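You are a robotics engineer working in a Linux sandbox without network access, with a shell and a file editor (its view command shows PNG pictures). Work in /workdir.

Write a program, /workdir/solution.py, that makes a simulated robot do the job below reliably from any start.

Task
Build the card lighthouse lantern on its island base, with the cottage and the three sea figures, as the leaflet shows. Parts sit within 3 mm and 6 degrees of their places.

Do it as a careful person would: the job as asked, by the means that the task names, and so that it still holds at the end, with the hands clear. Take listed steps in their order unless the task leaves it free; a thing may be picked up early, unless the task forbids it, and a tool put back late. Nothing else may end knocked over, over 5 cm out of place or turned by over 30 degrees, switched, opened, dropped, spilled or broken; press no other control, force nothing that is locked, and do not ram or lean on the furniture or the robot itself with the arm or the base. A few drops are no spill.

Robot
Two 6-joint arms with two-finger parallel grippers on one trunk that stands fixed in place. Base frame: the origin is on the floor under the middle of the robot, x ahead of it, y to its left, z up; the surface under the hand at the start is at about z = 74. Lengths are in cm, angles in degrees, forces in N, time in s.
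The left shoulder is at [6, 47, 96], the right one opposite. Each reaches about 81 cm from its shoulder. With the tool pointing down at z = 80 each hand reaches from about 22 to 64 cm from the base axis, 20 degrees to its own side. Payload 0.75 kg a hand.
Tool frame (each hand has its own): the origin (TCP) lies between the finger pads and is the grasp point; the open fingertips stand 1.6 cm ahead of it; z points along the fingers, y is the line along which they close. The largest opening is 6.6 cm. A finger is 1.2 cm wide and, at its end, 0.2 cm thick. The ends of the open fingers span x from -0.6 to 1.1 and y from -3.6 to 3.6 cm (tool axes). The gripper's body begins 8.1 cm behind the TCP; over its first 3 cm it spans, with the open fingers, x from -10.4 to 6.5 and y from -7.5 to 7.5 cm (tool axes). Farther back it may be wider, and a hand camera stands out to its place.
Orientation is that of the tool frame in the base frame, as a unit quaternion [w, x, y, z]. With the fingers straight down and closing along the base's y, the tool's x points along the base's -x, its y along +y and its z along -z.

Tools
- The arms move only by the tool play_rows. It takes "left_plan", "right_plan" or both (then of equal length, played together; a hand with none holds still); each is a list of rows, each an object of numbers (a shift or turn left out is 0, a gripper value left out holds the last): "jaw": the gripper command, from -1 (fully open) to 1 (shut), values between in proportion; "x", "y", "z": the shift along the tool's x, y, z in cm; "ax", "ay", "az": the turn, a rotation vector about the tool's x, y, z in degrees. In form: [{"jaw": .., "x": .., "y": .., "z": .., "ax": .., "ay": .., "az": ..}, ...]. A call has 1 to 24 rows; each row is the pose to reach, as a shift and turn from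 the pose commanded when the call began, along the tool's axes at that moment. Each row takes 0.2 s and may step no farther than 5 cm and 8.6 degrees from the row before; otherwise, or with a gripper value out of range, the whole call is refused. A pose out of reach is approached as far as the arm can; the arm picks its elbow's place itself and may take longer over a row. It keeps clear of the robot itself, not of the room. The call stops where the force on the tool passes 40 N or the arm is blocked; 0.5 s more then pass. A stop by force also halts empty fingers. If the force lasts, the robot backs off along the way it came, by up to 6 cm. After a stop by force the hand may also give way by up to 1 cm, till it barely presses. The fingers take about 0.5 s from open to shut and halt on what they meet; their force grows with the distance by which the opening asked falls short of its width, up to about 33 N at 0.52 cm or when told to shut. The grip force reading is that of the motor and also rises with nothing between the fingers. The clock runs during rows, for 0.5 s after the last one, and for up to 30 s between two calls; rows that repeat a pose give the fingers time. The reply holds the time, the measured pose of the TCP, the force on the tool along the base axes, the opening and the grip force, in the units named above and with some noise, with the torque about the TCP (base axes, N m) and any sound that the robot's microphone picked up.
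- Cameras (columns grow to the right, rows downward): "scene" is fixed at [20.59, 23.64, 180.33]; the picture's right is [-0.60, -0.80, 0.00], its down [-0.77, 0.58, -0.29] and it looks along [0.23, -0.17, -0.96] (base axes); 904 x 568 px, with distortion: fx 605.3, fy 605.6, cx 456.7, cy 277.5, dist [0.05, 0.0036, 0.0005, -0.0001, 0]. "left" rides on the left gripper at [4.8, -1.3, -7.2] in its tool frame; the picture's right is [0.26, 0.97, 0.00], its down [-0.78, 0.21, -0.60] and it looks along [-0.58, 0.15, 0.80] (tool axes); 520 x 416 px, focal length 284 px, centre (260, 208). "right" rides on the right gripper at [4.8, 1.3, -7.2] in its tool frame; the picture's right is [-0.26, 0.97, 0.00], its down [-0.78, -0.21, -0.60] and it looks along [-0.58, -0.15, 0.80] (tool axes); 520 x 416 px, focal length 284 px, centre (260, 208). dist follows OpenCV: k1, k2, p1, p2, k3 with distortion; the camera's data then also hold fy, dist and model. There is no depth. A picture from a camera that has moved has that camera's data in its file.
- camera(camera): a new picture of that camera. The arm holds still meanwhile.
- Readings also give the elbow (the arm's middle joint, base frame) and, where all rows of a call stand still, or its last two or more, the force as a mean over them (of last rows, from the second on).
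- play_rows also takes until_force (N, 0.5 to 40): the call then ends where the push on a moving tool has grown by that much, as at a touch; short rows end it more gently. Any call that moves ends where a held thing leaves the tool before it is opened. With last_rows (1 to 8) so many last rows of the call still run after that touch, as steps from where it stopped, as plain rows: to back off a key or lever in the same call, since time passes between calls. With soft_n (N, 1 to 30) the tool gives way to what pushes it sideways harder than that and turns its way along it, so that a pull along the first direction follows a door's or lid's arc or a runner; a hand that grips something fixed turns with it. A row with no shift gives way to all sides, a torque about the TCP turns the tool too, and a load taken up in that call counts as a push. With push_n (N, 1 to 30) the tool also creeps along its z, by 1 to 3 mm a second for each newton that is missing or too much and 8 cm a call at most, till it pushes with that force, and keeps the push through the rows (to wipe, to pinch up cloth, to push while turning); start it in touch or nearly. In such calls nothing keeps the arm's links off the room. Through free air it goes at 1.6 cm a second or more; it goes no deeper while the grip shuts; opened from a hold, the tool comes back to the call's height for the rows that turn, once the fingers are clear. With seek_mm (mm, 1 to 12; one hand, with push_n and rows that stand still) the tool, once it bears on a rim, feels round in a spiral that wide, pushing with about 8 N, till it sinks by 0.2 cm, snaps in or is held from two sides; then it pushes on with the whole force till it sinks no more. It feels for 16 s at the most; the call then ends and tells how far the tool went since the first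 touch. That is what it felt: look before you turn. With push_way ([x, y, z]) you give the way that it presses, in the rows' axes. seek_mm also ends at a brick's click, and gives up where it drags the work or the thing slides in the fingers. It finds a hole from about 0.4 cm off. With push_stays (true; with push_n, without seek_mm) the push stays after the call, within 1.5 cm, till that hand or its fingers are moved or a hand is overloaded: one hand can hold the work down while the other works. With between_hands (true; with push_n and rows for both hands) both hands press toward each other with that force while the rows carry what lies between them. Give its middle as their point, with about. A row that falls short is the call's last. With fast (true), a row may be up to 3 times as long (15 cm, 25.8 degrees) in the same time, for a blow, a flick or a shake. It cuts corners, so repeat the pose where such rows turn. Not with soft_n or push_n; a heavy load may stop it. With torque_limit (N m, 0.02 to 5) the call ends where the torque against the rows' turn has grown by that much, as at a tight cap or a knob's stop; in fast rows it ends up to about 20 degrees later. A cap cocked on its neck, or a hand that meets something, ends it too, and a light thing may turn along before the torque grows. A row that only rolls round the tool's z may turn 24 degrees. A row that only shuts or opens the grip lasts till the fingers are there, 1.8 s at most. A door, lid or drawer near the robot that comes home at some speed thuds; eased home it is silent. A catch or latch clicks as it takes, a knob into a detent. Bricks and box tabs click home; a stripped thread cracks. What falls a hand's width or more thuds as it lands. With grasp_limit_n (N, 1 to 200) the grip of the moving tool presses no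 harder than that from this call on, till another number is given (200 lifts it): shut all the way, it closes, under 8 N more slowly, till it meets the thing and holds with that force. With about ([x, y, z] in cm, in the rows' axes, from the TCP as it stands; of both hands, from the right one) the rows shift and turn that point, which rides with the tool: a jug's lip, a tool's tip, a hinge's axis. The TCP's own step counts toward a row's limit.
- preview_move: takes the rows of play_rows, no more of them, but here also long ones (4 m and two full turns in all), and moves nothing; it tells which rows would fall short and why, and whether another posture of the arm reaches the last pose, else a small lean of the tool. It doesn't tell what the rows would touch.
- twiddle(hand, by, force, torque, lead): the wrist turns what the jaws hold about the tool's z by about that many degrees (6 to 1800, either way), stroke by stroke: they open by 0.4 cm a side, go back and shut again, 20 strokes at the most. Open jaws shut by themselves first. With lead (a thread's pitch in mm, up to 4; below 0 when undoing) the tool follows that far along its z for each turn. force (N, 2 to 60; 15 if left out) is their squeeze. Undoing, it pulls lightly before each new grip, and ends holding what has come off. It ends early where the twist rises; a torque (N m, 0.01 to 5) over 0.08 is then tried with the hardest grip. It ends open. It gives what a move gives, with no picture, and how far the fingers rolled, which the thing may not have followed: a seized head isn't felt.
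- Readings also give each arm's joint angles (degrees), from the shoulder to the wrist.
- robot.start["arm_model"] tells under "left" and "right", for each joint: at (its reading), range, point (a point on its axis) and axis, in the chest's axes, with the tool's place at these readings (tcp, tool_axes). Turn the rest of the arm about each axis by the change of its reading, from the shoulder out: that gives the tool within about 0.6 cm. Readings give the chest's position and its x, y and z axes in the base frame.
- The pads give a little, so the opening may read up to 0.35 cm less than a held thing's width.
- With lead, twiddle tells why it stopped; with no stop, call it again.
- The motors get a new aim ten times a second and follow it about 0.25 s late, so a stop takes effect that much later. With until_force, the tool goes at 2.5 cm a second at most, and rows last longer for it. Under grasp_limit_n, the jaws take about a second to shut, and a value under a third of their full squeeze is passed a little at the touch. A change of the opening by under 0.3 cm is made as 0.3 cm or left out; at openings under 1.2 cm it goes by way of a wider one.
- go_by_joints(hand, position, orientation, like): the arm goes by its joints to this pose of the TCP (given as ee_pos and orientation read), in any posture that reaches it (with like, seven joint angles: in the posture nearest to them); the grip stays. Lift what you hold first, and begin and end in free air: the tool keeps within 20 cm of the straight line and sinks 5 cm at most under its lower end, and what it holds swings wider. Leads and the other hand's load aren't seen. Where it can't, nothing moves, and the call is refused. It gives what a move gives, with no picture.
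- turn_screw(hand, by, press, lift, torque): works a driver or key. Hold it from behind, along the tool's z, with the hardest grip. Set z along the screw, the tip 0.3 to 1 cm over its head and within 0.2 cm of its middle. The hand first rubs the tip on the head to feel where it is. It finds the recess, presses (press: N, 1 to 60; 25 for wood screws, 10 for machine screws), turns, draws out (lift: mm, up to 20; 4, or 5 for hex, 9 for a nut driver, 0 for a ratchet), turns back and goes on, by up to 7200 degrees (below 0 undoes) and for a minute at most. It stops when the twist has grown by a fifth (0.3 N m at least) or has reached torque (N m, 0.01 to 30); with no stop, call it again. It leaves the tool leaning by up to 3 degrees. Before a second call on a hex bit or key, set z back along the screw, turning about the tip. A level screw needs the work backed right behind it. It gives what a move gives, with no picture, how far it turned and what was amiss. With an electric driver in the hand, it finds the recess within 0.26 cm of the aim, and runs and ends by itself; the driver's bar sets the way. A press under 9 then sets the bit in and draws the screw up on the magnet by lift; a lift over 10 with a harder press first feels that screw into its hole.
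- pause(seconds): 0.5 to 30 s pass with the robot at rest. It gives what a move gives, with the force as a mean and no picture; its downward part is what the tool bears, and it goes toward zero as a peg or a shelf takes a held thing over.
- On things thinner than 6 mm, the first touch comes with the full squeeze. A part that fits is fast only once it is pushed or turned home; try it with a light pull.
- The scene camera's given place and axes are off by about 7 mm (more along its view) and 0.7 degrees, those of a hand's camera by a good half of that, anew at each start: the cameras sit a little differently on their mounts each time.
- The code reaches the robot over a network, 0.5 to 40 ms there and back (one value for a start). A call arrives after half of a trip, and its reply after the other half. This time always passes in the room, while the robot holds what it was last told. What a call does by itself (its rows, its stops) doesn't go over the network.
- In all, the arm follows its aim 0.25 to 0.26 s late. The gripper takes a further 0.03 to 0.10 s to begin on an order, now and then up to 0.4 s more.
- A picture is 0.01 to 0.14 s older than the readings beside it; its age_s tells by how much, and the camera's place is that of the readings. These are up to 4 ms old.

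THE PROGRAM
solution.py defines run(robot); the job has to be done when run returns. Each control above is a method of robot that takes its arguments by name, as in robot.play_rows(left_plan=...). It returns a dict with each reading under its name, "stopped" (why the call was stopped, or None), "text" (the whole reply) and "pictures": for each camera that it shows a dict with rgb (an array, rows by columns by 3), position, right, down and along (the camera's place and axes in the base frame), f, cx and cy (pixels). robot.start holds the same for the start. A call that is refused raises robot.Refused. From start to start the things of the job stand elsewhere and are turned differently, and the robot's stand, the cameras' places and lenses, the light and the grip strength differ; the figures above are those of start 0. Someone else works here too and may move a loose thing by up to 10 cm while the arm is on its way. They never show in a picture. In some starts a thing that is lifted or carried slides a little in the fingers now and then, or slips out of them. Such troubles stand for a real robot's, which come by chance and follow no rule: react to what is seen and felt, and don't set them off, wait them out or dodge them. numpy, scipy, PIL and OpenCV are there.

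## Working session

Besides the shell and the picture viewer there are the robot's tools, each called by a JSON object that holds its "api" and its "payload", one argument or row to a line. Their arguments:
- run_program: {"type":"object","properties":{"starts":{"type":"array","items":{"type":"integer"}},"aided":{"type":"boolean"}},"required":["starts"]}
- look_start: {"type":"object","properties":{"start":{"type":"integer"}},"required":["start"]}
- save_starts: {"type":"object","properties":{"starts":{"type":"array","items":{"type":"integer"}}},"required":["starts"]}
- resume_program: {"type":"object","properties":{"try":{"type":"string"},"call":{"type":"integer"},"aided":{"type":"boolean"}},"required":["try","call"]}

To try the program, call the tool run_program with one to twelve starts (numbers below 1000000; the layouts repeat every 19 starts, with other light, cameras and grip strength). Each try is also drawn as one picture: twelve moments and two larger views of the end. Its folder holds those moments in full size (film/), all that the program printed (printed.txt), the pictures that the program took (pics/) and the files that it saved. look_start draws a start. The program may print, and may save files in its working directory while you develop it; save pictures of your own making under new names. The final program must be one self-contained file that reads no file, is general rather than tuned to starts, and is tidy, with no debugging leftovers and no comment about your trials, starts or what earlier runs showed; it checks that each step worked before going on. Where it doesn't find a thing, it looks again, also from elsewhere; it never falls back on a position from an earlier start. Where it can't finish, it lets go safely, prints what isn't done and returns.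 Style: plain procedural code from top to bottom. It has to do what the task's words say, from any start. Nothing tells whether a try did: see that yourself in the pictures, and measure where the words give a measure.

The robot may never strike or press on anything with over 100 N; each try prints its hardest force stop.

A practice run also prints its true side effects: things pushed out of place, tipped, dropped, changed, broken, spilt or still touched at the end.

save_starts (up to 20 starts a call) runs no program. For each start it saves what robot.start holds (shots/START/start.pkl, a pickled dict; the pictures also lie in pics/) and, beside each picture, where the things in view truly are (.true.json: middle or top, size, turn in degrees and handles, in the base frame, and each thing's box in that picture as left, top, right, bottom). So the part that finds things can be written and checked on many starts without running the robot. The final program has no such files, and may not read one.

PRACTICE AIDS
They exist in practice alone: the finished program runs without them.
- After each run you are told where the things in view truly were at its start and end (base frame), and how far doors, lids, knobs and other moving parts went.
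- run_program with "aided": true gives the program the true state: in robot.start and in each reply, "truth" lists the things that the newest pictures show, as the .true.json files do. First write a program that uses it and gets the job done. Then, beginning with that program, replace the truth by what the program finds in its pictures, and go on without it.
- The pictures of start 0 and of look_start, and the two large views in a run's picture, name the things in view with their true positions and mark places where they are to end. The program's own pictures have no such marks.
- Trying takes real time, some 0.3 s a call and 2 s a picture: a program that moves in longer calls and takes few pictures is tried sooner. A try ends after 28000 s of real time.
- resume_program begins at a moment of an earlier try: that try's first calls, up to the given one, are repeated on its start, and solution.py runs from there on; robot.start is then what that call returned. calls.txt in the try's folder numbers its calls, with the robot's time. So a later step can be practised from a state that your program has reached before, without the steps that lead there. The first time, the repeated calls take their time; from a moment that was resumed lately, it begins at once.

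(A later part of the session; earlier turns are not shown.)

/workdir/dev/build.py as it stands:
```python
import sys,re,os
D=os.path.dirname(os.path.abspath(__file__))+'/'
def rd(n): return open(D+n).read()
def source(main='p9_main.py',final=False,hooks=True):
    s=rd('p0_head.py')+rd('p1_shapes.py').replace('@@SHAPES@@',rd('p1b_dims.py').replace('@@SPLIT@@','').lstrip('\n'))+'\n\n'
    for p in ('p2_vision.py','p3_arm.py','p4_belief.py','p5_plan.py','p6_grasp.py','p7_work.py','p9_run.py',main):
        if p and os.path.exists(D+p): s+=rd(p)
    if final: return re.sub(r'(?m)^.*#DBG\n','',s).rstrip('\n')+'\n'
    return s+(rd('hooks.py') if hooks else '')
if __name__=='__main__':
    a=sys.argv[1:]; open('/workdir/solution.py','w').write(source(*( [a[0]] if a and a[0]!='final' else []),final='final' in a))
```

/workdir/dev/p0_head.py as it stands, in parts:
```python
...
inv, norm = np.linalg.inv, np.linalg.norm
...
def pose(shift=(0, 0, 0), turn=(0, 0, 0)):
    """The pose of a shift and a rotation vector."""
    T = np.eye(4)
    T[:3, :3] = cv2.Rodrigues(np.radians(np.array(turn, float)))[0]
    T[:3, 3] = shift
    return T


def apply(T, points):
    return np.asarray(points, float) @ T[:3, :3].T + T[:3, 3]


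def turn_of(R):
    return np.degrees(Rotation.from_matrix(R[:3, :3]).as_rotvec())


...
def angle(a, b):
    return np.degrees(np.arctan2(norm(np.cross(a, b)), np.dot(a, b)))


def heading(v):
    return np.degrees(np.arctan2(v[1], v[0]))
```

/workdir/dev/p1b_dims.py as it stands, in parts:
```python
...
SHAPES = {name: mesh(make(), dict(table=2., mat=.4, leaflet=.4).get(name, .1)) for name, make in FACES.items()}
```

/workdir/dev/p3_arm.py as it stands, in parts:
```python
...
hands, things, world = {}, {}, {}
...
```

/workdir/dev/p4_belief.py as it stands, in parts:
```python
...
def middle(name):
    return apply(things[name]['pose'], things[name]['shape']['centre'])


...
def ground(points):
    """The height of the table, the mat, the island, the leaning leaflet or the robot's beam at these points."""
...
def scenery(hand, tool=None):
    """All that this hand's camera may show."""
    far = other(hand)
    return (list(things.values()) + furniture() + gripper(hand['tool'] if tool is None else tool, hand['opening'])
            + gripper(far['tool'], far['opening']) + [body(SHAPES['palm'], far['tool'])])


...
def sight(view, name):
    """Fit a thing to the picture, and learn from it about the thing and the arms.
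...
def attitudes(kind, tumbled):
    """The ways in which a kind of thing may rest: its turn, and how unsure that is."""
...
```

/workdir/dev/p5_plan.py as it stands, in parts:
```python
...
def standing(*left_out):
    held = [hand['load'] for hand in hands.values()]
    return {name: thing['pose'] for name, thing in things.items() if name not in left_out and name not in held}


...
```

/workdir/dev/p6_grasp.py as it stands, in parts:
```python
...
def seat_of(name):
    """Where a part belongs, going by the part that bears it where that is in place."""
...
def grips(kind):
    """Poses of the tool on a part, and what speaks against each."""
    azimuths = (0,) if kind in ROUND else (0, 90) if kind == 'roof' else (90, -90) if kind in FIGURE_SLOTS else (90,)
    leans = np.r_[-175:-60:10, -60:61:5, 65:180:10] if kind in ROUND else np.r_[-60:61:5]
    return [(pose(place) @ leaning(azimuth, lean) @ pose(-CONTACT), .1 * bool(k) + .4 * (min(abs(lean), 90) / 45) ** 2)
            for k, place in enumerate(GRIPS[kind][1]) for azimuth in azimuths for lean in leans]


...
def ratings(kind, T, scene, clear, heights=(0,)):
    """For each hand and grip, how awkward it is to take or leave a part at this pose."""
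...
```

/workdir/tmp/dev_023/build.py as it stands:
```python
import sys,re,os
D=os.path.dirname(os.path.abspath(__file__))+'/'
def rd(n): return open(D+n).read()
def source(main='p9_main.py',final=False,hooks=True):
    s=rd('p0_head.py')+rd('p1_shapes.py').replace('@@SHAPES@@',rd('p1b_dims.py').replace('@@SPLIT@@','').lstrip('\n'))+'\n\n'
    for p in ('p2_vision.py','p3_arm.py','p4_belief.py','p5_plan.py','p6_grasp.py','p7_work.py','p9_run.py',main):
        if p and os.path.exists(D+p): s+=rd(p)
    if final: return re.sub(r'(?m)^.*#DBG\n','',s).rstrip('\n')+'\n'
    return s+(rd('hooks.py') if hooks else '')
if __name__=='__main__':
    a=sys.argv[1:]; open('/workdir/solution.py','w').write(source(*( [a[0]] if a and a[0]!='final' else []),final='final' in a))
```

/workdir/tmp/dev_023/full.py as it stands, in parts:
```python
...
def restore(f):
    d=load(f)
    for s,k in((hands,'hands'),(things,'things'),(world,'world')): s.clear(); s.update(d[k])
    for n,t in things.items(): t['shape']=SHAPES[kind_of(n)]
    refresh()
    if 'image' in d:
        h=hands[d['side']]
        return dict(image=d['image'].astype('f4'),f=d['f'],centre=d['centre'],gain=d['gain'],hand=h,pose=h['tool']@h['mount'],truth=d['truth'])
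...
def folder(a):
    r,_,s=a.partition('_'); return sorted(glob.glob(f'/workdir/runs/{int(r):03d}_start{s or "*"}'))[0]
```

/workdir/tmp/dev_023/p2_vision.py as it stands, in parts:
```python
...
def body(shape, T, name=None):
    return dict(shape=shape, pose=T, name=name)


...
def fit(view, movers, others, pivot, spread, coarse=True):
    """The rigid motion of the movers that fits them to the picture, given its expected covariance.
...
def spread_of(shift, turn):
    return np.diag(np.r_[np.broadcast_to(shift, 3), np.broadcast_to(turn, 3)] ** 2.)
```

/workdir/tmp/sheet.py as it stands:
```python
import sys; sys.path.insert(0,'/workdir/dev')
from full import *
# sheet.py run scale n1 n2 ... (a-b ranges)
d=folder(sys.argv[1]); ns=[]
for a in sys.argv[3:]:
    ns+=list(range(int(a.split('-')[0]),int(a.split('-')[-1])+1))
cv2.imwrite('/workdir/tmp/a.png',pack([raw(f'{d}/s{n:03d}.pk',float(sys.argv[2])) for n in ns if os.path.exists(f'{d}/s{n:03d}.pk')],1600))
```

```bash
cd /workdir; cat dev/p3_arm.py; cat dev/p1b_dims.py | cut -c1-200
```

```text
# ---------------------------------------------------------------- the arms

LINKS = ((0, 0, 0), (0, 0, 0), (5.95, 0, 30), (0, 0, 30), (0, 0, 0), (0, 0, 0))
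AXES = (Z, Y, Y, Z, Y, Z)
WRIST = 19.98
LOWEST = np.array([-120, -60, 27, -150, 9, -170])
HIGHEST = np.array([120, 69.5, 165, 150, 122, 170])
SAG = np.array([0, -1.6, -.45, 0, -.12, 0])
FRICTION = np.array([.17, 1.22, .36, .12, .23, .12])
NIMBLE = [0, 1, 4]
LEAST = np.array([.35, .6, .7, .7, .7, .7])
WIDEST = 6.6

hands, things, world = {}, {}, {}


def give_up(reason):
    raise RuntimeError(reason)


def other(hand):
    return hands['left' if hand['side'] == 'right' else 'right']


def chain(hand, q):
    """The tool's pose at these joint angles, and how it moves with each of them."""
    T, joints = pose(hand['shoulder']), []
    for link, axis, turn in zip(LINKS, AXES, q):
        T = T @ pose(link, turn * axis)
        joints.append((T[:3, :3] @ axis, T[:3, 3]))
    T = T @ pose(WRIST * Z)
    axes, points = np.array(joints).swapaxes(0, 1)
    return T, np.c_[np.radians(np.cross(axes, T[:3, 3] - points)), axes].T


def posture(hand, T):
    """The joint angles, elbow up, for a pose of the tool."""
    wrist = T[:3, 3] - WRIST * T[:3, 2] - hand['shoulder']
    span, upper, fore = norm(wrist), norm(LINKS[2]), norm(LINKS[3])
    first, second = (np.degrees(np.arccos(min(1, (a * a + span * span - b * b) / (2 * a * span))))
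                     for a, b in ((upper, fore), (fore, upper)))
    slope = heading((wrist[2], norm(wrist[:2])))
    lift = slope - first - heading(LINKS[2][::-2])
    R = (pose(turn=heading(wrist) * Z) @ pose(turn=(slope + second) * Y))[:3, :3].T @ T[:3, :3]
    return np.array([heading(wrist), lift, slope + second - lift, heading(R[:, 2]),
                     heading((R[2, 2], norm(R[:2, 2]))), heading((-R[2, 0], R[2, 1]))])


def strain(q):
    """How awkward a posture is; infinite where it can't be taken."""
    room = np.minimum(q - LOWEST, HIGHEST - q)
    if room.min() < 0:
        return np.inf
    return (np.maximum(1 - room / [30, 13, 40, 60, 28, 25], 0) ** 2).sum() + (q[3] / 150) ** 2


def misreading(hand, q):
    """How the tool's true pose departs from its reading with each of the arm's unknown errors."""
    T, J = chain(hand, q)
    return np.c_[J, np.r_[T[:3, :3], np.zeros((3, 3))], np.eye(6, 3), np.eye(6)]


def true_tool(hand, q):
    return nudged(chain(hand, q)[0], misreading(hand, q) @ hand['error'])


def posture_for(hand, T):
    """The joint readings at which the tool truly has this pose."""
    q = posture(hand, T)
    for _ in range(2):
        q = posture(hand, nudged(T, -misreading(hand, q) @ hand['error']))
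    return q


def refresh():
    """Bring the tools, and what they hold, in line with the readings and the errors known so far."""
    for hand in hands.values():
        hand['tool'] = true_tool(hand, hand['q'])
        if hand['load']:
            things[hand['load']]['pose'] = hand['tool'] @ hand['grip']


def take_readings(reply):
    """The joint angles as read, improved by the finer reading of the tool's pose."""
    for side, hand in hands.items():
        q = np.delete(reply[side + '_joint angles'], 2) * hand['signs']
        w, *vector = reply[side + '_orientation']
        T = pose(reply[side + '_ee_pos'], np.degrees(Rotation.from_quat([*vector, w]).as_rotvec()))
        reached, J = chain(hand, q)
        q += J.T @ np.linalg.solve(J @ J.T + spread_of(.25, 1.6), gap(T, reached))
        hand.update(q=q, opening=reply[side + '_opening'])
    refresh()


def record(hand, command, reply):
    """Note where a move has left the arm. After a stop its commanded pose is no longer known."""
    take_readings(reply)
    hand['command'] = None if reply['stopped'] else command
    if reply['stopped']:
        note('STOPPED', hand['side'], reply['text'])  #DBG
        give_up(f"the {hand['side']} hand was stopped: {reply['stopped']}")


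def glide(hand, command):
    """One even move of all joints, which also makes the commanded pose known."""
    T = chain(hand, command)[0]
    record(hand, command, world['robot'].go_by_joints(
        hand=hand['side'], position=T[:3, 3].tolist(), like=np.insert(command * hand['signs'], 2, 0).tolist(),
        orientation=np.roll(Rotation.from_matrix(T[:3, :3]).as_quat(), 1).tolist()))


def play(hand, commands, **options):
    """Send joint commands as rows, which count from the pose last commanded."""
    for first in range(0, len(commands), 24):
        batch, origin = commands[first:first + 24], inv(chain(hand, hand['command'])[0])
        steps = [origin @ chain(hand, command)[0] for command in batch]
        rows = [dict(zip(('x', 'y', 'z', 'ax', 'ay', 'az', 'jaw'), map(float, (*T[:3, 3], *turn_of(T), hand['jaw']))))
                for T in steps]
        record(hand, batch[-1], world['robot'].play_rows(**{hand['side'] + '_plan': rows}, **options))


def between(hand, start, end, shift, turn):
    """Postures on the way from one to another, at most so far apart."""
    J = [chain(hand, start + (end - start) * share)[1] @ (end - start) for share in (0, .5, 1)]
    count = int(max(max(norm(j[:3]) / shift, norm(j[3:]) / turn) for j in J)) + 1
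    return list(np.linspace(start, end, count + 1)[1:])


def drive(hand, path, pace=3.5):
    """Go through postures. Each joint's command leads it by the friction that it has to overcome."""
    commands, before, way = [hand['command']], hand['q'], np.zeros(6)
    for q in path:
        for point in between(hand, before, q, pace, 2.2 * pace):
            way = np.where(abs(q - before) > .15, np.sign(q - before), way)
            commands += between(hand, commands[-1], point + hand['sag'] + way * FRICTION, 4.5, 7.9)
        before = q
    play(hand, commands[1:])


def astray(hand, T, focus):
    """The way, along its own axes, that a frame on the tool has yet to go until the tool is at pose T."""
    return (inv(hand['tool'] @ focus) @ T @ focus)[:3, 3]


def come_in(hand, T, way=Z, length=1.5):
    """Back off with all joints, come to a pose in one move and settle: that repeats closely in spite of friction."""
    goal, near, back = (posture_for(hand, pose(distance * way) @ T) for distance in (0, 1.5, length))
    side = np.sign(near - goal + .3 * LEAST)
    back = goal + side * np.maximum(side * (back - goal), LEAST)
    glide(hand, back + hand['sag'] + np.sign(back - hand['q']) * FRICTION)
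    glide(hand, goal + hand['sag'] - side * FRICTION)
    take_readings(world['robot'].pause(seconds=1.5))
    return goal - hand['q']


def steer(hand, T, focus, tolerance, way=Z):
    """Come in to a pose, adding a share of each miss to the commands, until a frame on the tool is within tolerance."""
    for gain in (.8, .6, .5, .4, .4, .4):
        hand['sag'] = np.clip(hand['sag'] + gain * come_in(hand, T, way), SAG - 2, SAG + 2)
        note('   steer', astray(hand, T, focus), hand['sag'] - SAG)  #DBG
        if norm(astray(hand, T, focus) / tolerance) < 1:
            break


def creep(hand, shift, point):
    """Shift a point on the tool along a straight line. Joints with little way to go would stick: others stand in."""
    start = hand['q']
    shares = np.linspace(0, 1, int(norm(shift) / .45) + 2)
    path = np.array([posture_for(hand, pose(share * shift) @ hand['tool']) for share in shares]) - start
    idle = abs(path[-1]) < np.minimum(LEAST, .5 * abs(path[-1, 1:3]).max())
    idle[[0, 4]] = False
    J = np.diag([1, 1, 1, .05, .05, .05]) @ about(hand['tool'][:3, 3], point) @ chain(hand, start)[1]
    path[:, ~idle] += path[:, idle] @ (np.linalg.pinv(J[:, ~idle]) @ J[:, idle]).T
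    path[:, idle] = 0
    commands = start + path + hand['sag'] + np.clip(path[-1] / .06, -1, 1) * FRICTION
    play(hand, between(hand, hand['command'], commands[0], 3, 6) + list(commands[1:]))


def leverage(hand, point):
    """How a point on the tool moves with each degree of each joint."""
    return (about(hand['tool'][:3, 3], point) @ chain(hand, hand['q'])[1])[:3]


def slant(hand, point):
    """The way that a point on the tool goes while the shoulder alone raises it by 1 cm."""
    return leverage(hand, point)[:, 1] / leverage(hand, point)[2, 1]


def nimble_step(hand, q, shift, point):
    """The turns of waist, shoulder and wrist that shift a point on the tool. The elbow would jump, so it stays."""
    T, motions = chain(hand, q)
    J, step = (about(T[:3, 3], point) @ motions)[:3, NIMBLE], np.zeros(6)
    step[NIMBLE] = np.linalg.solve(J.T @ J + .002 * np.eye(3), J.T @ shift)
    return step * (abs(step) > (.02, .02, 0, 0, .1, 0))


def ease(hand, shift, point):
    """Shift a point on the tool a little, while friction holds the joints that have no part in it."""
    step, sag = nimble_step(hand, hand['q'], shift, point), np.r_[SAG[0], hand['sag'][1], SAG[2:]]
    before = hand['q']  #DBG
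    glide(hand, hand['q'] + sag + step + np.sign(step) * FRICTION)
    note('    ease', step, hand['q'] - before - step)  #DBG


def set_jaws(hand, opening, force=200):
    hand['jaw'] = float(np.clip(1 - 2 * opening / WIDEST, -1, 1))
    play(hand, [hand['command']] * (7 if opening == 0 else 3), grasp_limit_n=force)


TABLE, MAT = 74., 74.9
DECK = 1.56
ISLAND = (6.65, 12.05)
MAT_EDGES = (-20.47, 11.4, -32.92, 32.93)
CORNER = dict(i=0.03, o=.73, l=2.2, h=.73)
SPIGOT = (2.2, 6.22)
GABLE_SLOTS = ((2.38, -2.44), (2.38, -7.96))
FIGURE_SLOTS = dict(whale=(-4.615, 7.615), seahorse=(-4.615, 0.), boat=(-4.615, -7.615))
COAST = [(6.65, 10.12), (5.75, 10.77), (4.56, 10.84), (4.11, 11.24), (3.36, 11.58), (2.63, 11.63), (1.88, 11.36), (1.1, 10.8), (0.2, 10.78), (-0.46, 10.5), (-1.04, 9.82), (-1.42, 9.01), (-1.75, 7.35),
DRUMS = (3., 2.8, 2.6, 2.4, 2.2)
DRUM = dict(h=2.6, top=3.2, taper=.184, wall=.415, bevel=.15, drop=.14, rim=.36, s0=2.6, h0=.6)
SLOT = dict(w=.225, l=1.44, w2=.125, l2=1.34, d1=.05, d2=.15)
TAB = [(-1.6, 1), (-1.3, 1), (-1.3, .1), (-1.22, 0), (1.22, 0), (1.3, .1), (1.3, 1), (1.6, 1)]
GALLERY = dict(socket=1.65, foot=2.05, r=2.83, z1=.73, deck=.92, ring=1.665, ring2=1.52, well=1.275, zr=1.51, zr1=1.37, floor=.92, ri=2.586, ro=2.84, z2=1.8, top=1.97)
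LIGHT = dict(r=1.2, h=1.95, b=.11, f0=.25, f1=.39, z1=2.26, f2=.25, z2=2.82, top=3.1)
GLAZING = dict(inner=1.69, lower=1.69, low=.74, high=3.2, r=1.995, top=3.95)
DOME = dict(plug=1.64, b=.13, z0=.55, r=2.3, z1=1.38, neck=.31, z2=2.85, ball=.47, z3=3.41, cap=.32, top=3.77)
ROOF = dict(half=3.26, rise=2.55, tx=.09, tz=.13, ridge=2.82, chimney=.705, length=4.14, top=4.98)
GABLE = [(1.22, 0), (1.3, .1), (1.3, 1), (2.79, 1), (2.79, 5), (2.2, 5.46), (2.14, 5.35), (2.14, 2.97), (1.86, 2.97),
         (1.85, 5.4), (1.55, 5.96), (0, 7.17)]
WALL = [(2.52, 0), (2.62, .4), (2.62, 2), (2.89, 2), (2.89, .4), (3., 0), (3.61, 0), (3.61, 4)]
WHALE = [(3.02, 4.22), (-1.97, 4.6), (-2.61, 2.78), (-2.52, 2.07)]
SEAHORSE = [(1.34, 4.17), (.86, 5.85), (.36, 6.3), (-.4, 6.34), (-1.59, 5.26)]
BOAT = [(2.58, 2.57), (.35, 6.24), (.1, 6.34), (-.75, 6.07), (-2.28, 2.48)]
WHALE_PRINT = [(-2.5, 2.7), (-2.3, 2.1), (-1.7, 1.65), (-.7, 1.45), (.9, 1.57), (1.85, 2.05), (2.25, 2.8), (2.18, 3.4), (2.8, 4.1), (2.05, 3.88), (1.4, 4.12), (1.98, 3.4), (1.65, 2.8), (.95, 2.62), (.
SEAHORSE_PRINT = [(.5, 2.), (.65, 3.4), (.5, 4.4), (.85, 5.2), (.45, 6.05), (-.35, 6.15), (-1.35, 5.25), (-1.3, 5.05), (-.4, 5.4), (.05, 5.2), (-.55, 4.4), (-.68, 3.8), (-.4, 3.1), (.15, 2.4)]
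BOAT_PRINT = [(-2.15, 2.43), (-1.62, 1.55), (1.62, 1.55), (2.38, 2.43), (.18, 2.43), (.18, 6.1), (.02, 6.1), (.02, 2.43)]
HOLDER = dict(w=.857, l=1.9, long=4.2, h=.9)
LEAFLET = dict(x=13.6, y0=-21.3, y1=21.3, dx=12.4, z0=-.8, z1=26.5)
BEAM = dict(front=18.8, top=84.2)
FINGER = [[-.122, .848, .012, .2, 1.54], [-2.102, 1.956, .551, 2.636, -4.]]
PALM = [(-2.2, 2.2, -7.6, 7.6, -10., -7.3), (-3.4, 3.4, -7.6, 7.6, -10.6, -9.6), (-10.4, -3., -2.3, 2.3, -13.8, -8.6),
        (2., 6.5, -2.5, 2.5, -9.4, -7.), (-3.6, 3., -3., 3., -23., -10.)]
KNUCKLE = dict(x=2.55, z=-5.82, r=.8, y0=.585, y1=2.8)
@@SPLIT@@

def slot_faces(T):
    loops = [level(oblong(-w, w, -h, h), z) for w, h, z in (
        (SLOT['w'], SLOT['l'], DECK + .009), (SLOT['w'], SLOT['l'], DECK - SLOT['d1']),
        (SLOT['w2'], SLOT['l2'], DECK - SLOT['d2']), (SLOT['w2'], SLOT['l2'], .1))]
    faces = flat(loops[0], 'hole') + flat(loops[3], 'slot')
    for k, paint in enumerate(('slot', 'tan', 'slot')):
        faces += band(loops[k], loops[k + 1], paint)
    return moved(faces, T)


def spigot_profile(radius, z, top):
    return [(radius, z, 'tan'), (radius, top - DRUM['drop'], 'tan'), (radius - DRUM['bevel'], top, 'tan'), (0, top, 'tan')]


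def island_faces():
    (a, b), c = ISLAND, CORNER
    faces = block(-a, a, -b, b, 0, DECK, 'side', 'sea')
    if len(COAST):
        coast = np.array(COAST)
        inward = unit(np.roll(coast, -1, 0) - np.roll(coast, 1, 0))[:, ::-1] * [-1, 1]
        beach = coast + .13 * inward
        beach[[0, -1], 0] = a
        faces += flat(level(coast, DECK + .003), 'foam') + flat(level(beach, DECK + .006), 'sand')
    faces += moved(lathe(spigot_profile(DRUM['s0'], DECK, DECK + DRUM['h0'])), pose((*SPIGOT, 0)))
    for spot in GABLE_SLOTS:
        faces += slot_faces(pose((*spot, 0), 90 * Z))
    for spot in FIGURE_SLOTS.values():
        faces += slot_faces(pose((*spot, 0)))
    for sx in (-1, 1):
        for sy in (-1, 1):
            corner = [(sx * (a + u), sy * (b + v)) for u, v in
                      ((c['i'], c['i']), (-c['l'], c['i']), (-c['l'], c['o']), (c['o'], c['o']), (c['o'], -c['l']), (c['i'], -c['l']))]
            faces += band(level(corner, 0), level(corner, c['h']), 'wood') + flat(level(corner, c['h']), 'wood')
    return faces


def drum_faces(radius, paint):
    top = radius - DRUM['taper']
    return lathe([(0, 2.2, ''), (radius - DRUM['rim'] - .15, 2.2, 'lining'), (radius - DRUM['rim'], 0, 'lining'), (radius, 0, 'lining'), (top, DRUM['h'], paint),
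                  (top - DRUM['wall'], DRUM['h'], paint)] + spigot_profile(top - DRUM['wall'], DRUM['h'], DRUM['top'])[1:])


def painted(profile, paint):
    return lathe([(r, z, paint) for r, z in profile])


def gallery_faces():
    g = GALLERY
    return painted([(0, .65), (g['socket'], .65), (g['socket'], 0), (g['foot'], 0), (g['r'], g['z1']), (g['r'], g['deck']), (g['ring'], g['deck']), (g['ring'], g['zr1']),
                    (g['ring2'], g['zr']), (g['well'], g['zr']), (g['well'], g['floor']), (0, g['floor'])], 'navy') + painted(
        [(g['ri'], g['z2']), (g['ro'], g['z2']), (g['ro'], g['top']), (g['ri'], g['top']), (g['ri'], g['z2'])], 'white')


def light_faces():
    g = LIGHT
    return painted([(0, 0), (g['r'] - g['b'], 0), (g['r'], g['b']), (g['r'], g['h']), (0, g['h'])], 'yellow') + painted(
        [(g['f0'], g['h'] + .005), (g['f1'], g['z1']), (g['f2'], g['z2']), (0, g['top'])], 'orange')


def glazing_faces():
    g = GLAZING
    return [f for i, z0, z1 in ((g['lower'], 0, g['low']), (g['inner'], g['high'], g['top']))
            for f in painted([(i, z0), (g['r'], z0), (g['r'], z1), (i, z1), (i, z0)], 'navy')]


def dome_faces():
    g = DOME
    return painted([(0, 0), (g['plug'] - g['b'], 0), (g['plug'], g['b']), (g['plug'], g['z0']), (g['r'], g['z0']), (g['r'], g['z1']), (g['neck'], g['z2']),
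                    (g['ball'], g['z3']), (g['cap'], g['top']), (0, g['top'])], 'red')


def roof_faces():
    w, c = ROOF['half'], ROOF['chimney']
    section = mirrored([(w, 0), (w + ROOF['tx'], ROOF['tz']), (0, ROOF['ridge'])]) + [(0, ROOF['rise'])]
    ends = [[(u, y, v) for u, v in section] for y in (-ROOF['length'], ROOF['length'])]
    eave = ROOF['ridge'] - c * (ROOF['ridge'] - ROOF['tz']) / (w + ROOF['tx']) + .005
    foot = [(-c, -c, eave), (0, -c, ROOF['ridge'] + .005), (c, -c, eave), (c, c, eave), (0, c, ROOF['ridge'] + .005), (-c, c, eave)]
    head = [(x, y, ROOF['top']) for x, y, _ in foot]
    return band(*ends, 'navy') + flat(ends[0], 'navy') + flat(ends[1], 'navy') + band(foot, head, 'red') + flat(head, 'red')


def window(u, v):
    return [(oblong(u - .54, u + .54, v - .56, v + .56), 'frame')] + [
        (oblong(u + a - .21, u + a + .21, v + b - .22, v + b + .22), 'pane') for a in (-.245, .245) for b in (-.255, .255)]


def finger_faces(side):
    tip, root = [level(oblong(x0, x1, side * y0, side * y1), z) for x0, x1, y0, y1, z in FINGER]
    return flat(tip, 'finger') + band(tip, root, 'finger')


def knuckle_faces(side):
    k = KNUCKLE
    bow = [(k['x'] + k['r'] * np.cos(a), k['z'] + k['r'] * np.sin(a)) for a in np.radians(np.arange(-90, 91, 30))]
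    section = [(-2.12, -4.), (-3.1, -7.3), (1.7, -7.3)] + bow + [(1.9, -4.)]
    ends = [[(x, side * y, z) for x, z in section] for y in (k['y0'], k['y1'])]
    return band(*ends, 'finger') + flat(ends[0], 'finger') + flat(ends[1], 'finger')


def leaflet_faces():
    x0, x1, y0, y1 = LEAFLET['x'], LEAFLET['x'] + LEAFLET['dx'], LEAFLET['y0'], LEAFLET['y1']
    z0, z1 = LEAFLET['z0'], LEAFLET['z1']
    return flat([(x0, y0, z0), (x0, y1, z0), (x1, y1, z1), (x1, y0, z1)], 'paper')


FACES = dict(
    table=lambda: flat(level(oblong(24, 110, -70, 90), TABLE), 'table'),
    mat=lambda: block(*MAT_EDGES, TABLE - MAT, 0, 'wood', 'mat'),
    island=island_faces,
    leaflet=leaflet_faces,
    drum1=lambda: drum_faces(DRUMS[0], 'red'),
    drum2=lambda: drum_faces(DRUMS[1], 'white'),
    drum3=lambda: drum_faces(DRUMS[2], 'red'),
    drum4=lambda: drum_faces(DRUMS[3], 'white'),
    drum5=lambda: drum_faces(DRUMS[4], 'red'),
    gallery=gallery_faces,
    light=light_faces,
    glazing=glazing_faces,
    dome=dome_faces,
    roof=roof_faces,
    gable=lambda: card(mirrored(GABLE), 'gable', 'gable', window(0, 3.96)),
    wall=lambda: card(mirrored(WALL), 'wall', 'wall', window(-1.65, 2.11) + window(1.65, 2.11) + [(oblong(-.61, .61, .01, 2.65), 'brick')]),
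    whale=lambda: card(TAB + WHALE, 'pale', 'lining', [(WHALE_PRINT, 'whale')]),
    seahorse=lambda: card(TAB + SEAHORSE, 'ochre', 'lining', [(SEAHORSE_PRINT, 'amber')]),
    boat=lambda: card(TAB + BOAT, 'sail', 'lining', [(BOAT_PRINT, 'brick')]),
    holder=lambda: block(-HOLDER['w'], HOLDER['w'], -HOLDER['l'], HOLDER['l'], 0, HOLDER['h'], 'wood'),
    long_holder=lambda: block(-HOLDER['w'], HOLDER['w'], -HOLDER['long'], HOLDER['long'], 0, HOLDER['h'], 'wood'),
    palm=lambda: [face for box in PALM for face in block(*box, 'finger')],
    finger_a=lambda: finger_faces(1),
    finger_b=lambda: finger_faces(-1),
    knuckle_a=lambda: knuckle_faces(1),
    knuckle_b=lambda: knuckle_faces(-1))
SHAPES = {name: mesh(make(), dict(table=2., mat=.4, leaflet=.4).get(name, .1)) for name, make in FACES.items()}
```

```bash
cd /workdir; export OMP_NUM_THREADS=1; python tmp/sheet.py 26_25 1.4 2 4 9 13; grep -n -E "PIC 1[3-9] |PIC 2[0-9] |identify \[6[4-9]\... [12]" runs/026_start25/log.txt | head -50 | cut -c1-120
```

```text
134:23|107|127   identify [64.25 17.75 76.70] False drum4 0.52 0.00
136:23|107|128   identify [66.25 14.25 76.70] False drum4 0.54 0.00
137:23|107|129   identify [68.00 19.25 76.70] False drum4 0.52 0.00
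138:23|107|143   identify [64.25 17.75 76.70] True drum4 0.56 0.40
140:23|107|158   identify [66.25 14.25 76.70] True drum4 0.55 0.45
141:23|107|169   identify [68.00 19.25 76.70] True drum4 0.57 0.44
177:31|195|252 PIC 13 left [0.78 0.77 0.78]
180:31|195|254   identify [64.00 17.25 76.70] False drum4 0.62 0.00
181:31|195|266   identify [64.00 17.25 76.70] True drum4 0.66 0.16
183:33|210|272 PIC 14 left [0.87 0.85 0.86]
194:36|234|303 PIC 15 right [1.03 1.01 1.04]
202:38|238|309 PIC 16 right [1.21 1.20 1.23]
212:40|257|331 PIC 17 right [1.12 1.09 1.14]
221:42|270|347 PIC 18 right [1.10 1.08 1.12]
242:44|299|388 PIC 19 right [1.04 1.01 1.05]
245:46|303|392 PIC 20 right [0.99 0.99 1.03]
263:49|338|444 PIC 21 left [0.93 0.91 0.93]
271:49|338|447   identify [67.75 19.00 76.70] False drum4 0.63 0.00
273:49|338|469   identify [67.75 19.00 76.70] True drum2 0.75 0.65
275:51|366|479 PIC 22 left [0.86 0.85 0.87]
287:53|385|502 PIC 23 left [1.04 1.03 1.05]
302:55|419|561 PIC 24 left [0.85 0.83 0.84]
308:55|419|565   identify [67.00 19.25 76.70] False drum4 0.56 0.00
311:55|419|597   identify [67.00 19.25 76.70] True drum4 0.65 0.25
313:57|452|608 PIC 25 left [0.95 0.93 0.95]
330:60|488|668 PIC 26 right [1.10 1.09 1.14]
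341:62|502|682 PIC 27 right [1.09 1.08 1.12]
348:64|508|686 PIC 28 right [1.17 1.17 1.22]
353:66|513|690 PIC 29 right [0.99 0.97 1.01]
930:381|925|1195   identify [69.50 11.50 76.70] False drum2 0.00 0.00
931:381|925|1196   identify [64.25 17.75 76.70] False drum4 0.69 0.00
932:381|925|1197   identify [66.25 14.25 76.70] False drum4 0.68 0.00
940:385|932|1201   identify [67.50 12.25 76.70] False drum2 0.00 0.00
941:385|932|1202   identify [65.00 15.50 76.70] False drum4 0.89 0.00
1073:440|1024|1295   identify [64.00 17.75 76.70] False drum4 0.55 0.00
1075:440|1024|1296   identify [66.00 14.25 76.70] False drum4 0.49 0.00
1076:440|1024|1297   identify [67.75 19.25 76.70] False drum4 0.52 0.00
1077:440|1024|1312   identify [64.00 17.75 76.70] True drum4 0.55 0.46
1079:440|1024|1327   identify [66.00 14.25 76.70] True drum4 0.57 0.41
1080:440|1024|1339   identify [67.75 19.25 76.70] True drum4 0.54 0.43
1118:448|1112|1429   identify [64.00 17.00 76.70] False drum4 0.61 0.00
1119:448|1112|1430   identify [67.50 19.00 76.70] False drum4 0.60 0.00
1120:448|1112|1442   identify [64.00 17.00 76.70] True drum4 0.62 0.00
1121:448|1112|1453   identify [67.50 19.00 76.70] True drum4 0.61 0.13
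1192:466|1264|1637   identify [67.75 18.75 76.70] False drum4 0.60 0.00
1194:466|1264|1659   identify [67.75 18.75 76.70] True drum2 0.73 0.64
1228:472|1345|1754   identify [67.25 19.00 76.70] False drum4 0.60 0.00
1231:472|1345|1784   identify [67.25 19.00 76.70] True drum4 0.68 0.04
1375:507|1530|1986   identify [64.00 17.75 76.70] False drum4 0.55 0.00
1377:507|1530|1987   identify [66.00 14.25 76.70] False drum4 0.54 0.00
```

View /workdir/tmp/a.png

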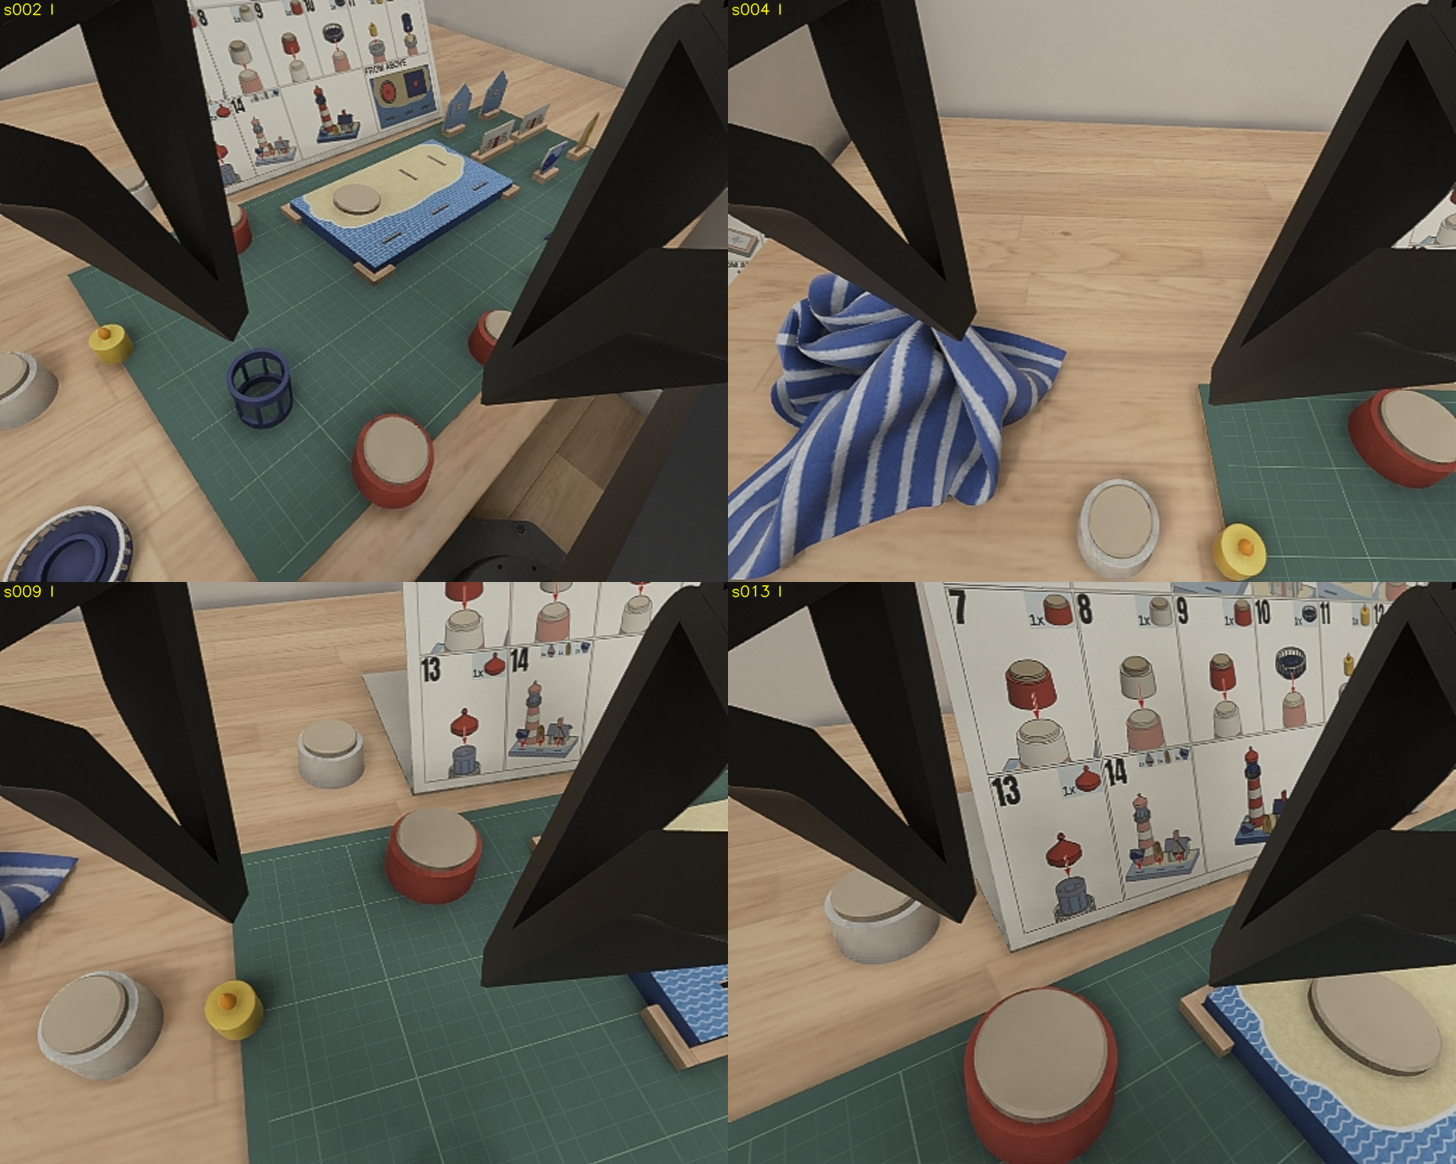

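```bash
cd /workdir; export OMP_NUM_THREADS=1; cat > tmp/d1.py <<'E'
import sys; sys.path.insert(0,'/workdir/dev')
from full import *
d=folder('26_25')
for n,place in((9,(64.25,17.75,76.7)),(13,(64,17.25,76.7)),(21,(67.75,19,76.7))):
    v=restore(f'{d}/s{n:03d}.pk'); sight(v,'island')
    for t in v['truth']:
        if 'drum' in t['name']: print(t['name'],t['centre'])
    print('island',things['island']['pose'][:3,3],heading(things['island']['pose'][:,0]))
    place=np.array(place); bodies=scenery(v['hand'])
    for kind in('drum2','drum4'):
        shape=SHAPES[kind]; T,turn=attitudes(kind,False)[0]
        floor=ground(place); height = shape['centre'][2] * T[2, 2] - apply(T, shape['points'])[:, 2].min()
        ray = place - v['pose'][:3, 3]; pivot = place + ray * (floor + height - place[2]) / ray[2]
        T = pose(pivot - apply(T, shape['centre'])) @ T
        print(kind,floor,pivot)
        for spread in (spread_of((1.1,1.1,.3), turn), spread_of((.3, .3, .25), np.divide(turn, 2))):
            f=fit(v,[body(shape,T)],bodies,apply(T,shape['centre']),spread); T=f['motion']@T
            c=apply(T,shape['points'])
            print('  ',f['share'],f['count'],apply(T,shape['centre']),turn_of(T),(c[:,2]-ground(c)).min(), apply(inv(things['island']['pose']),apply(T,shape['centre'])))
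E
python tmp/d1.py
```

```text
  sight left island 0.99 138 [-0.04 -0.11 0.02 0.08 0.04 -0.06] sd [0.18 0.11 0.18 0.33 0.33 0.30]
widest tower drum [54.8, 13.0, 76.5]
wide tower drum [67.6, 17.0, 75.6]
medium tower drum [27.8, 16.2, 76.5]
narrow tower drum [49.3, 32.5, 75.6]
narrowest tower drum [28.6, 2.8, 76.5]
island [47.28 -7.26 74.9 ] -0.5325490615417687
drum2 74.0 [65.63 17.56 75.6 ]
   0.9545939245107667 168 [67.51 16.56 75.62] [0.3  0.13 0.  ] -15.458430720675224 [20.01 24.01  0.72]
   0.9547783298821697 168 [67.54 16.56 75.6 ] [0.29 0.07 0.  ] -15.543516649258805 [20.04 24.    0.7 ]
drum4 74.0 [65.63 17.56 75.6 ]
   0.5913302476847978 93 [66.79 17.   76.09] [ 1.89 -4.97 -0.02] 0.2738043464698876 [19.29 24.43  1.19]
   0.5658465466362984 90 [66.69 17.01 76.2 ] [ 1.38 -5.29  0.01] 0.37412784664628873 [19.18 24.44  1.3 ]
  sight left island 0.97 288 [-0.00 -0.08 0.09 0.05 -0.08 0.05] sd [0.14 0.11 0.14 0.27 0.28 0.27]
widest tower drum [54.8, 13.0, 76.5]
wide tower drum [67.6, 17.0, 75.6]
medium tower drum [27.8, 16.2, 76.5]
narrow tower drum [49.3, 32.5, 75.6]
narrowest tower drum [28.6, 2.8, 76.5]
island [47.28 -7.26 74.9 ] -0.5112248895289262
drum2 74.0 [65.15 17.37 75.6 ]
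   0.9041353768239325 122 [67.48 16.6  75.56] [0.09 0.42 0.01] -15.245436681909112 [19.99 24.04  0.67]
   0.8485888465991918 90 [67.5  16.6  75.55] [0.03 0.28 0.01] -15.299085518613879 [20.01 24.04  0.66]
drum4 74.0 [65.15 17.37 75.6 ]
   0.6670366788222333 102 [66.45 16.8  76.35] [ 1.49 -4.54  0.01] 0.5536534497612706 [18.95 24.24  1.46]
   0.7060195958809224 111 [66.24 16.76 76.56] [ 1.41 -5.    0.02] 0.745326109535398 [18.74 24.19  1.66]
  sight left island 0.94 399 [-0.07 -0.00 -0.08 0.13 0.22 0.06] sd [0.17 0.12 0.16 0.28 0.28 0.29]
widest tower drum [54.8, 13.0, 76.5]
wide tower drum [67.6, 17.0, 75.6]
medium tower drum [27.8, 16.2, 76.5]
narrow tower drum [49.3, 32.5, 75.6]
narrowest tower drum [28.6, 2.8, 76.5]
island [47.27 -7.26 74.9 ] -0.5156530855216682
drum2 74.0 [69.75 18.36 75.6 ]
   0.32659865455509046 40 [68.04 16.66 75.32] [ 4.33 -1.06  0.05] -0.4950445631670135 [20.55 24.11  0.43]
   0.8192251588823352 80 [67.97 16.39 75.33] [ 0.   -0.57  0.07] -17.95111067098253 [20.48 23.84  0.44]
drum4 74.0 [69.75 18.36 75.6 ]
   0.6923143831347867 104 [67.06 17.09 75.88] [-0.71 -4.65 -0.01] 0.08459247339287401 [19.57 24.53  0.98]
   0.6895581313423857 101 [66.9  17.14 75.98] [-0.88 -5.03 -0.01] 0.1722399132234358 [19.41 24.58  1.09]
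```

```bash
cd /workdir; export OMP_NUM_THREADS=1; grep -n -E "light|TROUBLE" runs/026_start32/log.txt | grep -v " sight " | head -40 | cut -c1-170; cat > tmp/d2.py <<'E'
import sys; sys.path.insert(0,'/workdir/dev')
from full import *
d=folder('26_32')
restore(f'{d}/end.pk')
T=things['light']['pose']; print(T, middle('light'), apply(inv(things['island']['pose']),middle('light')))
print('island',things['island']['pose'][:3,3],heading(things['island']['pose'][:,0]))
for n in things: print(n, middle(n), things[n].get('seated'))
scene=standing('light')
t=time.time(); first=ratings('light',T,scene,4); print(time.time()-t); print(first)
goal=seat_of('light'); print(ratings('light',goal['pose'],scene,goal['clear']))
print([round(angle(-Z,g[0][:3,2])) for g in grips('light')])
E
python tmp/d2.py
```

```text
20:5|6|27   identify [64.50 25.50 76.70] False light 0.44 0
60:11|49|62   identify [65.25 26.75 76.70] False light 0.44 0
127:23|88|102   identify [64.50 25.00 76.70] False light 0.72 0
146:23|88|102 FOUND light [66.75 26.14 75.59] [2.63 -8.38 0.13] 0.72 ([67.0, 26.0, 75.2], -83.0, 90)
154:23|88|106   outlook light 1.15
896:442|616|672   vanished light 496 0.32
1048:525|712|804 PLAN light 1.39 left 30.00 True [54.87 4.44 90.40]
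1054:530|724|810 FORGET light [66.85 26.19 75.47] ([67.0, 26.0, 75.2], -83.0, 90)
1055:530|724|811   identify [65.75 27.00 76.70] False light 0.19 0
1056:530|724|811 TROUBLE things by the light are not where they were
1061:533|729|814   identify [65.75 26.25 76.70] False light 0.54 0
1066:535|731|816   identify [65.25 25.25 76.70] False light 0.51 0
1067:535|731|820   identify [65.25 25.25 76.70] True light 0.80 0
1069:535|731|827 PLAN light inf left 175.00 True [54.87 4.44 90.40]
1070:535|731|827 TROUBLE the light cannot be reached
1071:535|731|833 PLAN light inf left 175.00 True [54.87 4.44 90.40]
1072:535|731|833 TROUBLE the light cannot be reached
1073:535|731|840 PLAN light inf left 175.00 True [54.87 4.44 90.40]
1074:535|731|840 TROUBLE the light cannot be reached
1075:535|731|847 PLAN light inf left 175.00 True [54.87 4.44 90.40]
1076:535|731|847 TROUBLE the light cannot be reached
1077:535|731|854 PLAN light inf left 175.00 True [54.87 4.44 90.40]
1078:535|731|854 TROUBLE the light cannot be reached
1079:535|731|860 PLAN light inf left 175.00 True [54.87 4.44 90.40]
1080:535|731|860 TROUBLE the light cannot be reached
1081:535|731|867 PLAN light inf left 175.00 True [54.87 4.44 90.40]
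1082:535|731|867 TROUBLE the light cannot be reached
[[-0.07 -0.15  0.99 66.04]
 [ 0.04  0.99  0.16 26.09]
 [-1.    0.05 -0.07 74.85]
 [ 0.    0.    0.    1.  ]] [67.56 26.34 74.75] [14.86 28.19 -0.15]
island [52.59 -1.79 74.91] -0.24559601757489383
island [52.59 -1.79 75.99] None
roof [55.01 -6.85 82.59] True
dome [52.15 24.49 76.86] None
drum3 [54.81  4.51 83.28] True
gable a [55.04 -4.21 79.04] True
glazing [40.69 27.32 76.95] None
gallery [54.87  4.44 90.46] True
drum4 [54.84  4.47 85.88] True
drum5 [54.83  4.45 88.48] True
drum1 [54.86  4.43 78.06] True
gable b [54.98 -9.77 79.05] True
whale [ 44.96 -20.96  77.17] None
wall a [57.03 -7.09 78.46] True
wall b [53.04 -6.92 78.47] True
seahorse [ 44.97 -30.37  78.13] None
boat [ 37.01 -21.93  78.04] None
drum2 [54.82  4.48 80.68] True
light [67.56 26.34 74.75] None
0.10364842414855957
[[inf inf inf inf inf inf inf inf inf inf inf inf inf inf inf inf inf inf inf inf inf inf inf inf inf inf inf inf inf inf inf inf inf inf inf inf inf inf inf inf inf
  inf inf inf inf inf inf inf inf]
 [inf inf inf inf inf inf inf inf inf inf inf inf inf inf inf inf inf inf inf inf inf inf inf inf inf inf inf inf inf inf inf inf inf inf inf inf inf inf inf inf inf
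  inf inf inf inf inf inf inf inf]]
[[ inf  inf  inf  inf  inf  inf  inf  inf  inf  inf  inf  inf 2.01 1.58 1.27 1.08 0.92 0.94 1.07 1.51  inf  inf  inf  inf  inf  inf  inf  inf  inf 1.37 0.96 0.85 0.9
  1.05 1.26 1.46 1.7  2.    inf  inf  inf  inf  inf  inf  inf  inf  inf  inf  inf]
 [ inf  inf  inf  inf  inf  inf  inf  inf  inf  inf  inf  inf  inf 1.88 1.52 1.58 2.13  inf  inf  inf  inf  inf  inf  inf  inf  inf  inf  inf  inf  inf  inf  inf 1.91
  1.43 1.37 1.63 1.73 1.98  inf  inf  inf  inf  inf  inf  inf  inf  inf  inf  inf]]
[175, 165, 155, 145, 135, 125, 115, 105, 95, 85, 75, 65, 60, 55, 50, 45, 40, 35, 30, 25, 20, 15, 10, 5, 0, 5, 10, 15, 20, 25, 30, 35, 40, 45, 50, 55, 60, 65, 75, 85, 95, 105, 115, 125, 135, 145, 155, 165, 175]
```

```bash
cd /workdir; export OMP_NUM_THREADS=1; grep -n -E "PIC" runs/026_start32/log.txt | tail -5; grep -n "PIC 9 " runs/026_start32/log.txt; N=$(grep PIC runs/026_start32/log.txt | tail -1 | awk '{print $3}'); python tmp/sheet.py 26_32 1.4 9 $((N-2))-$N
```

```text
1039:524|712|799 PIC 132 left [1.14 1.13 1.16]
1041:525|712|800 PIC 133 right [1.16 1.16 1.22]
1050:530|724|809 PIC 134 left [1.18 1.19 1.22]
1058:533|729|813 PIC 135 left [1.20 1.21 1.24]
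1063:535|731|815 PIC 136 left [1.20 1.20 1.23]
112:23|88|98 PIC 9 left [1.17 1.18 1.21]
```

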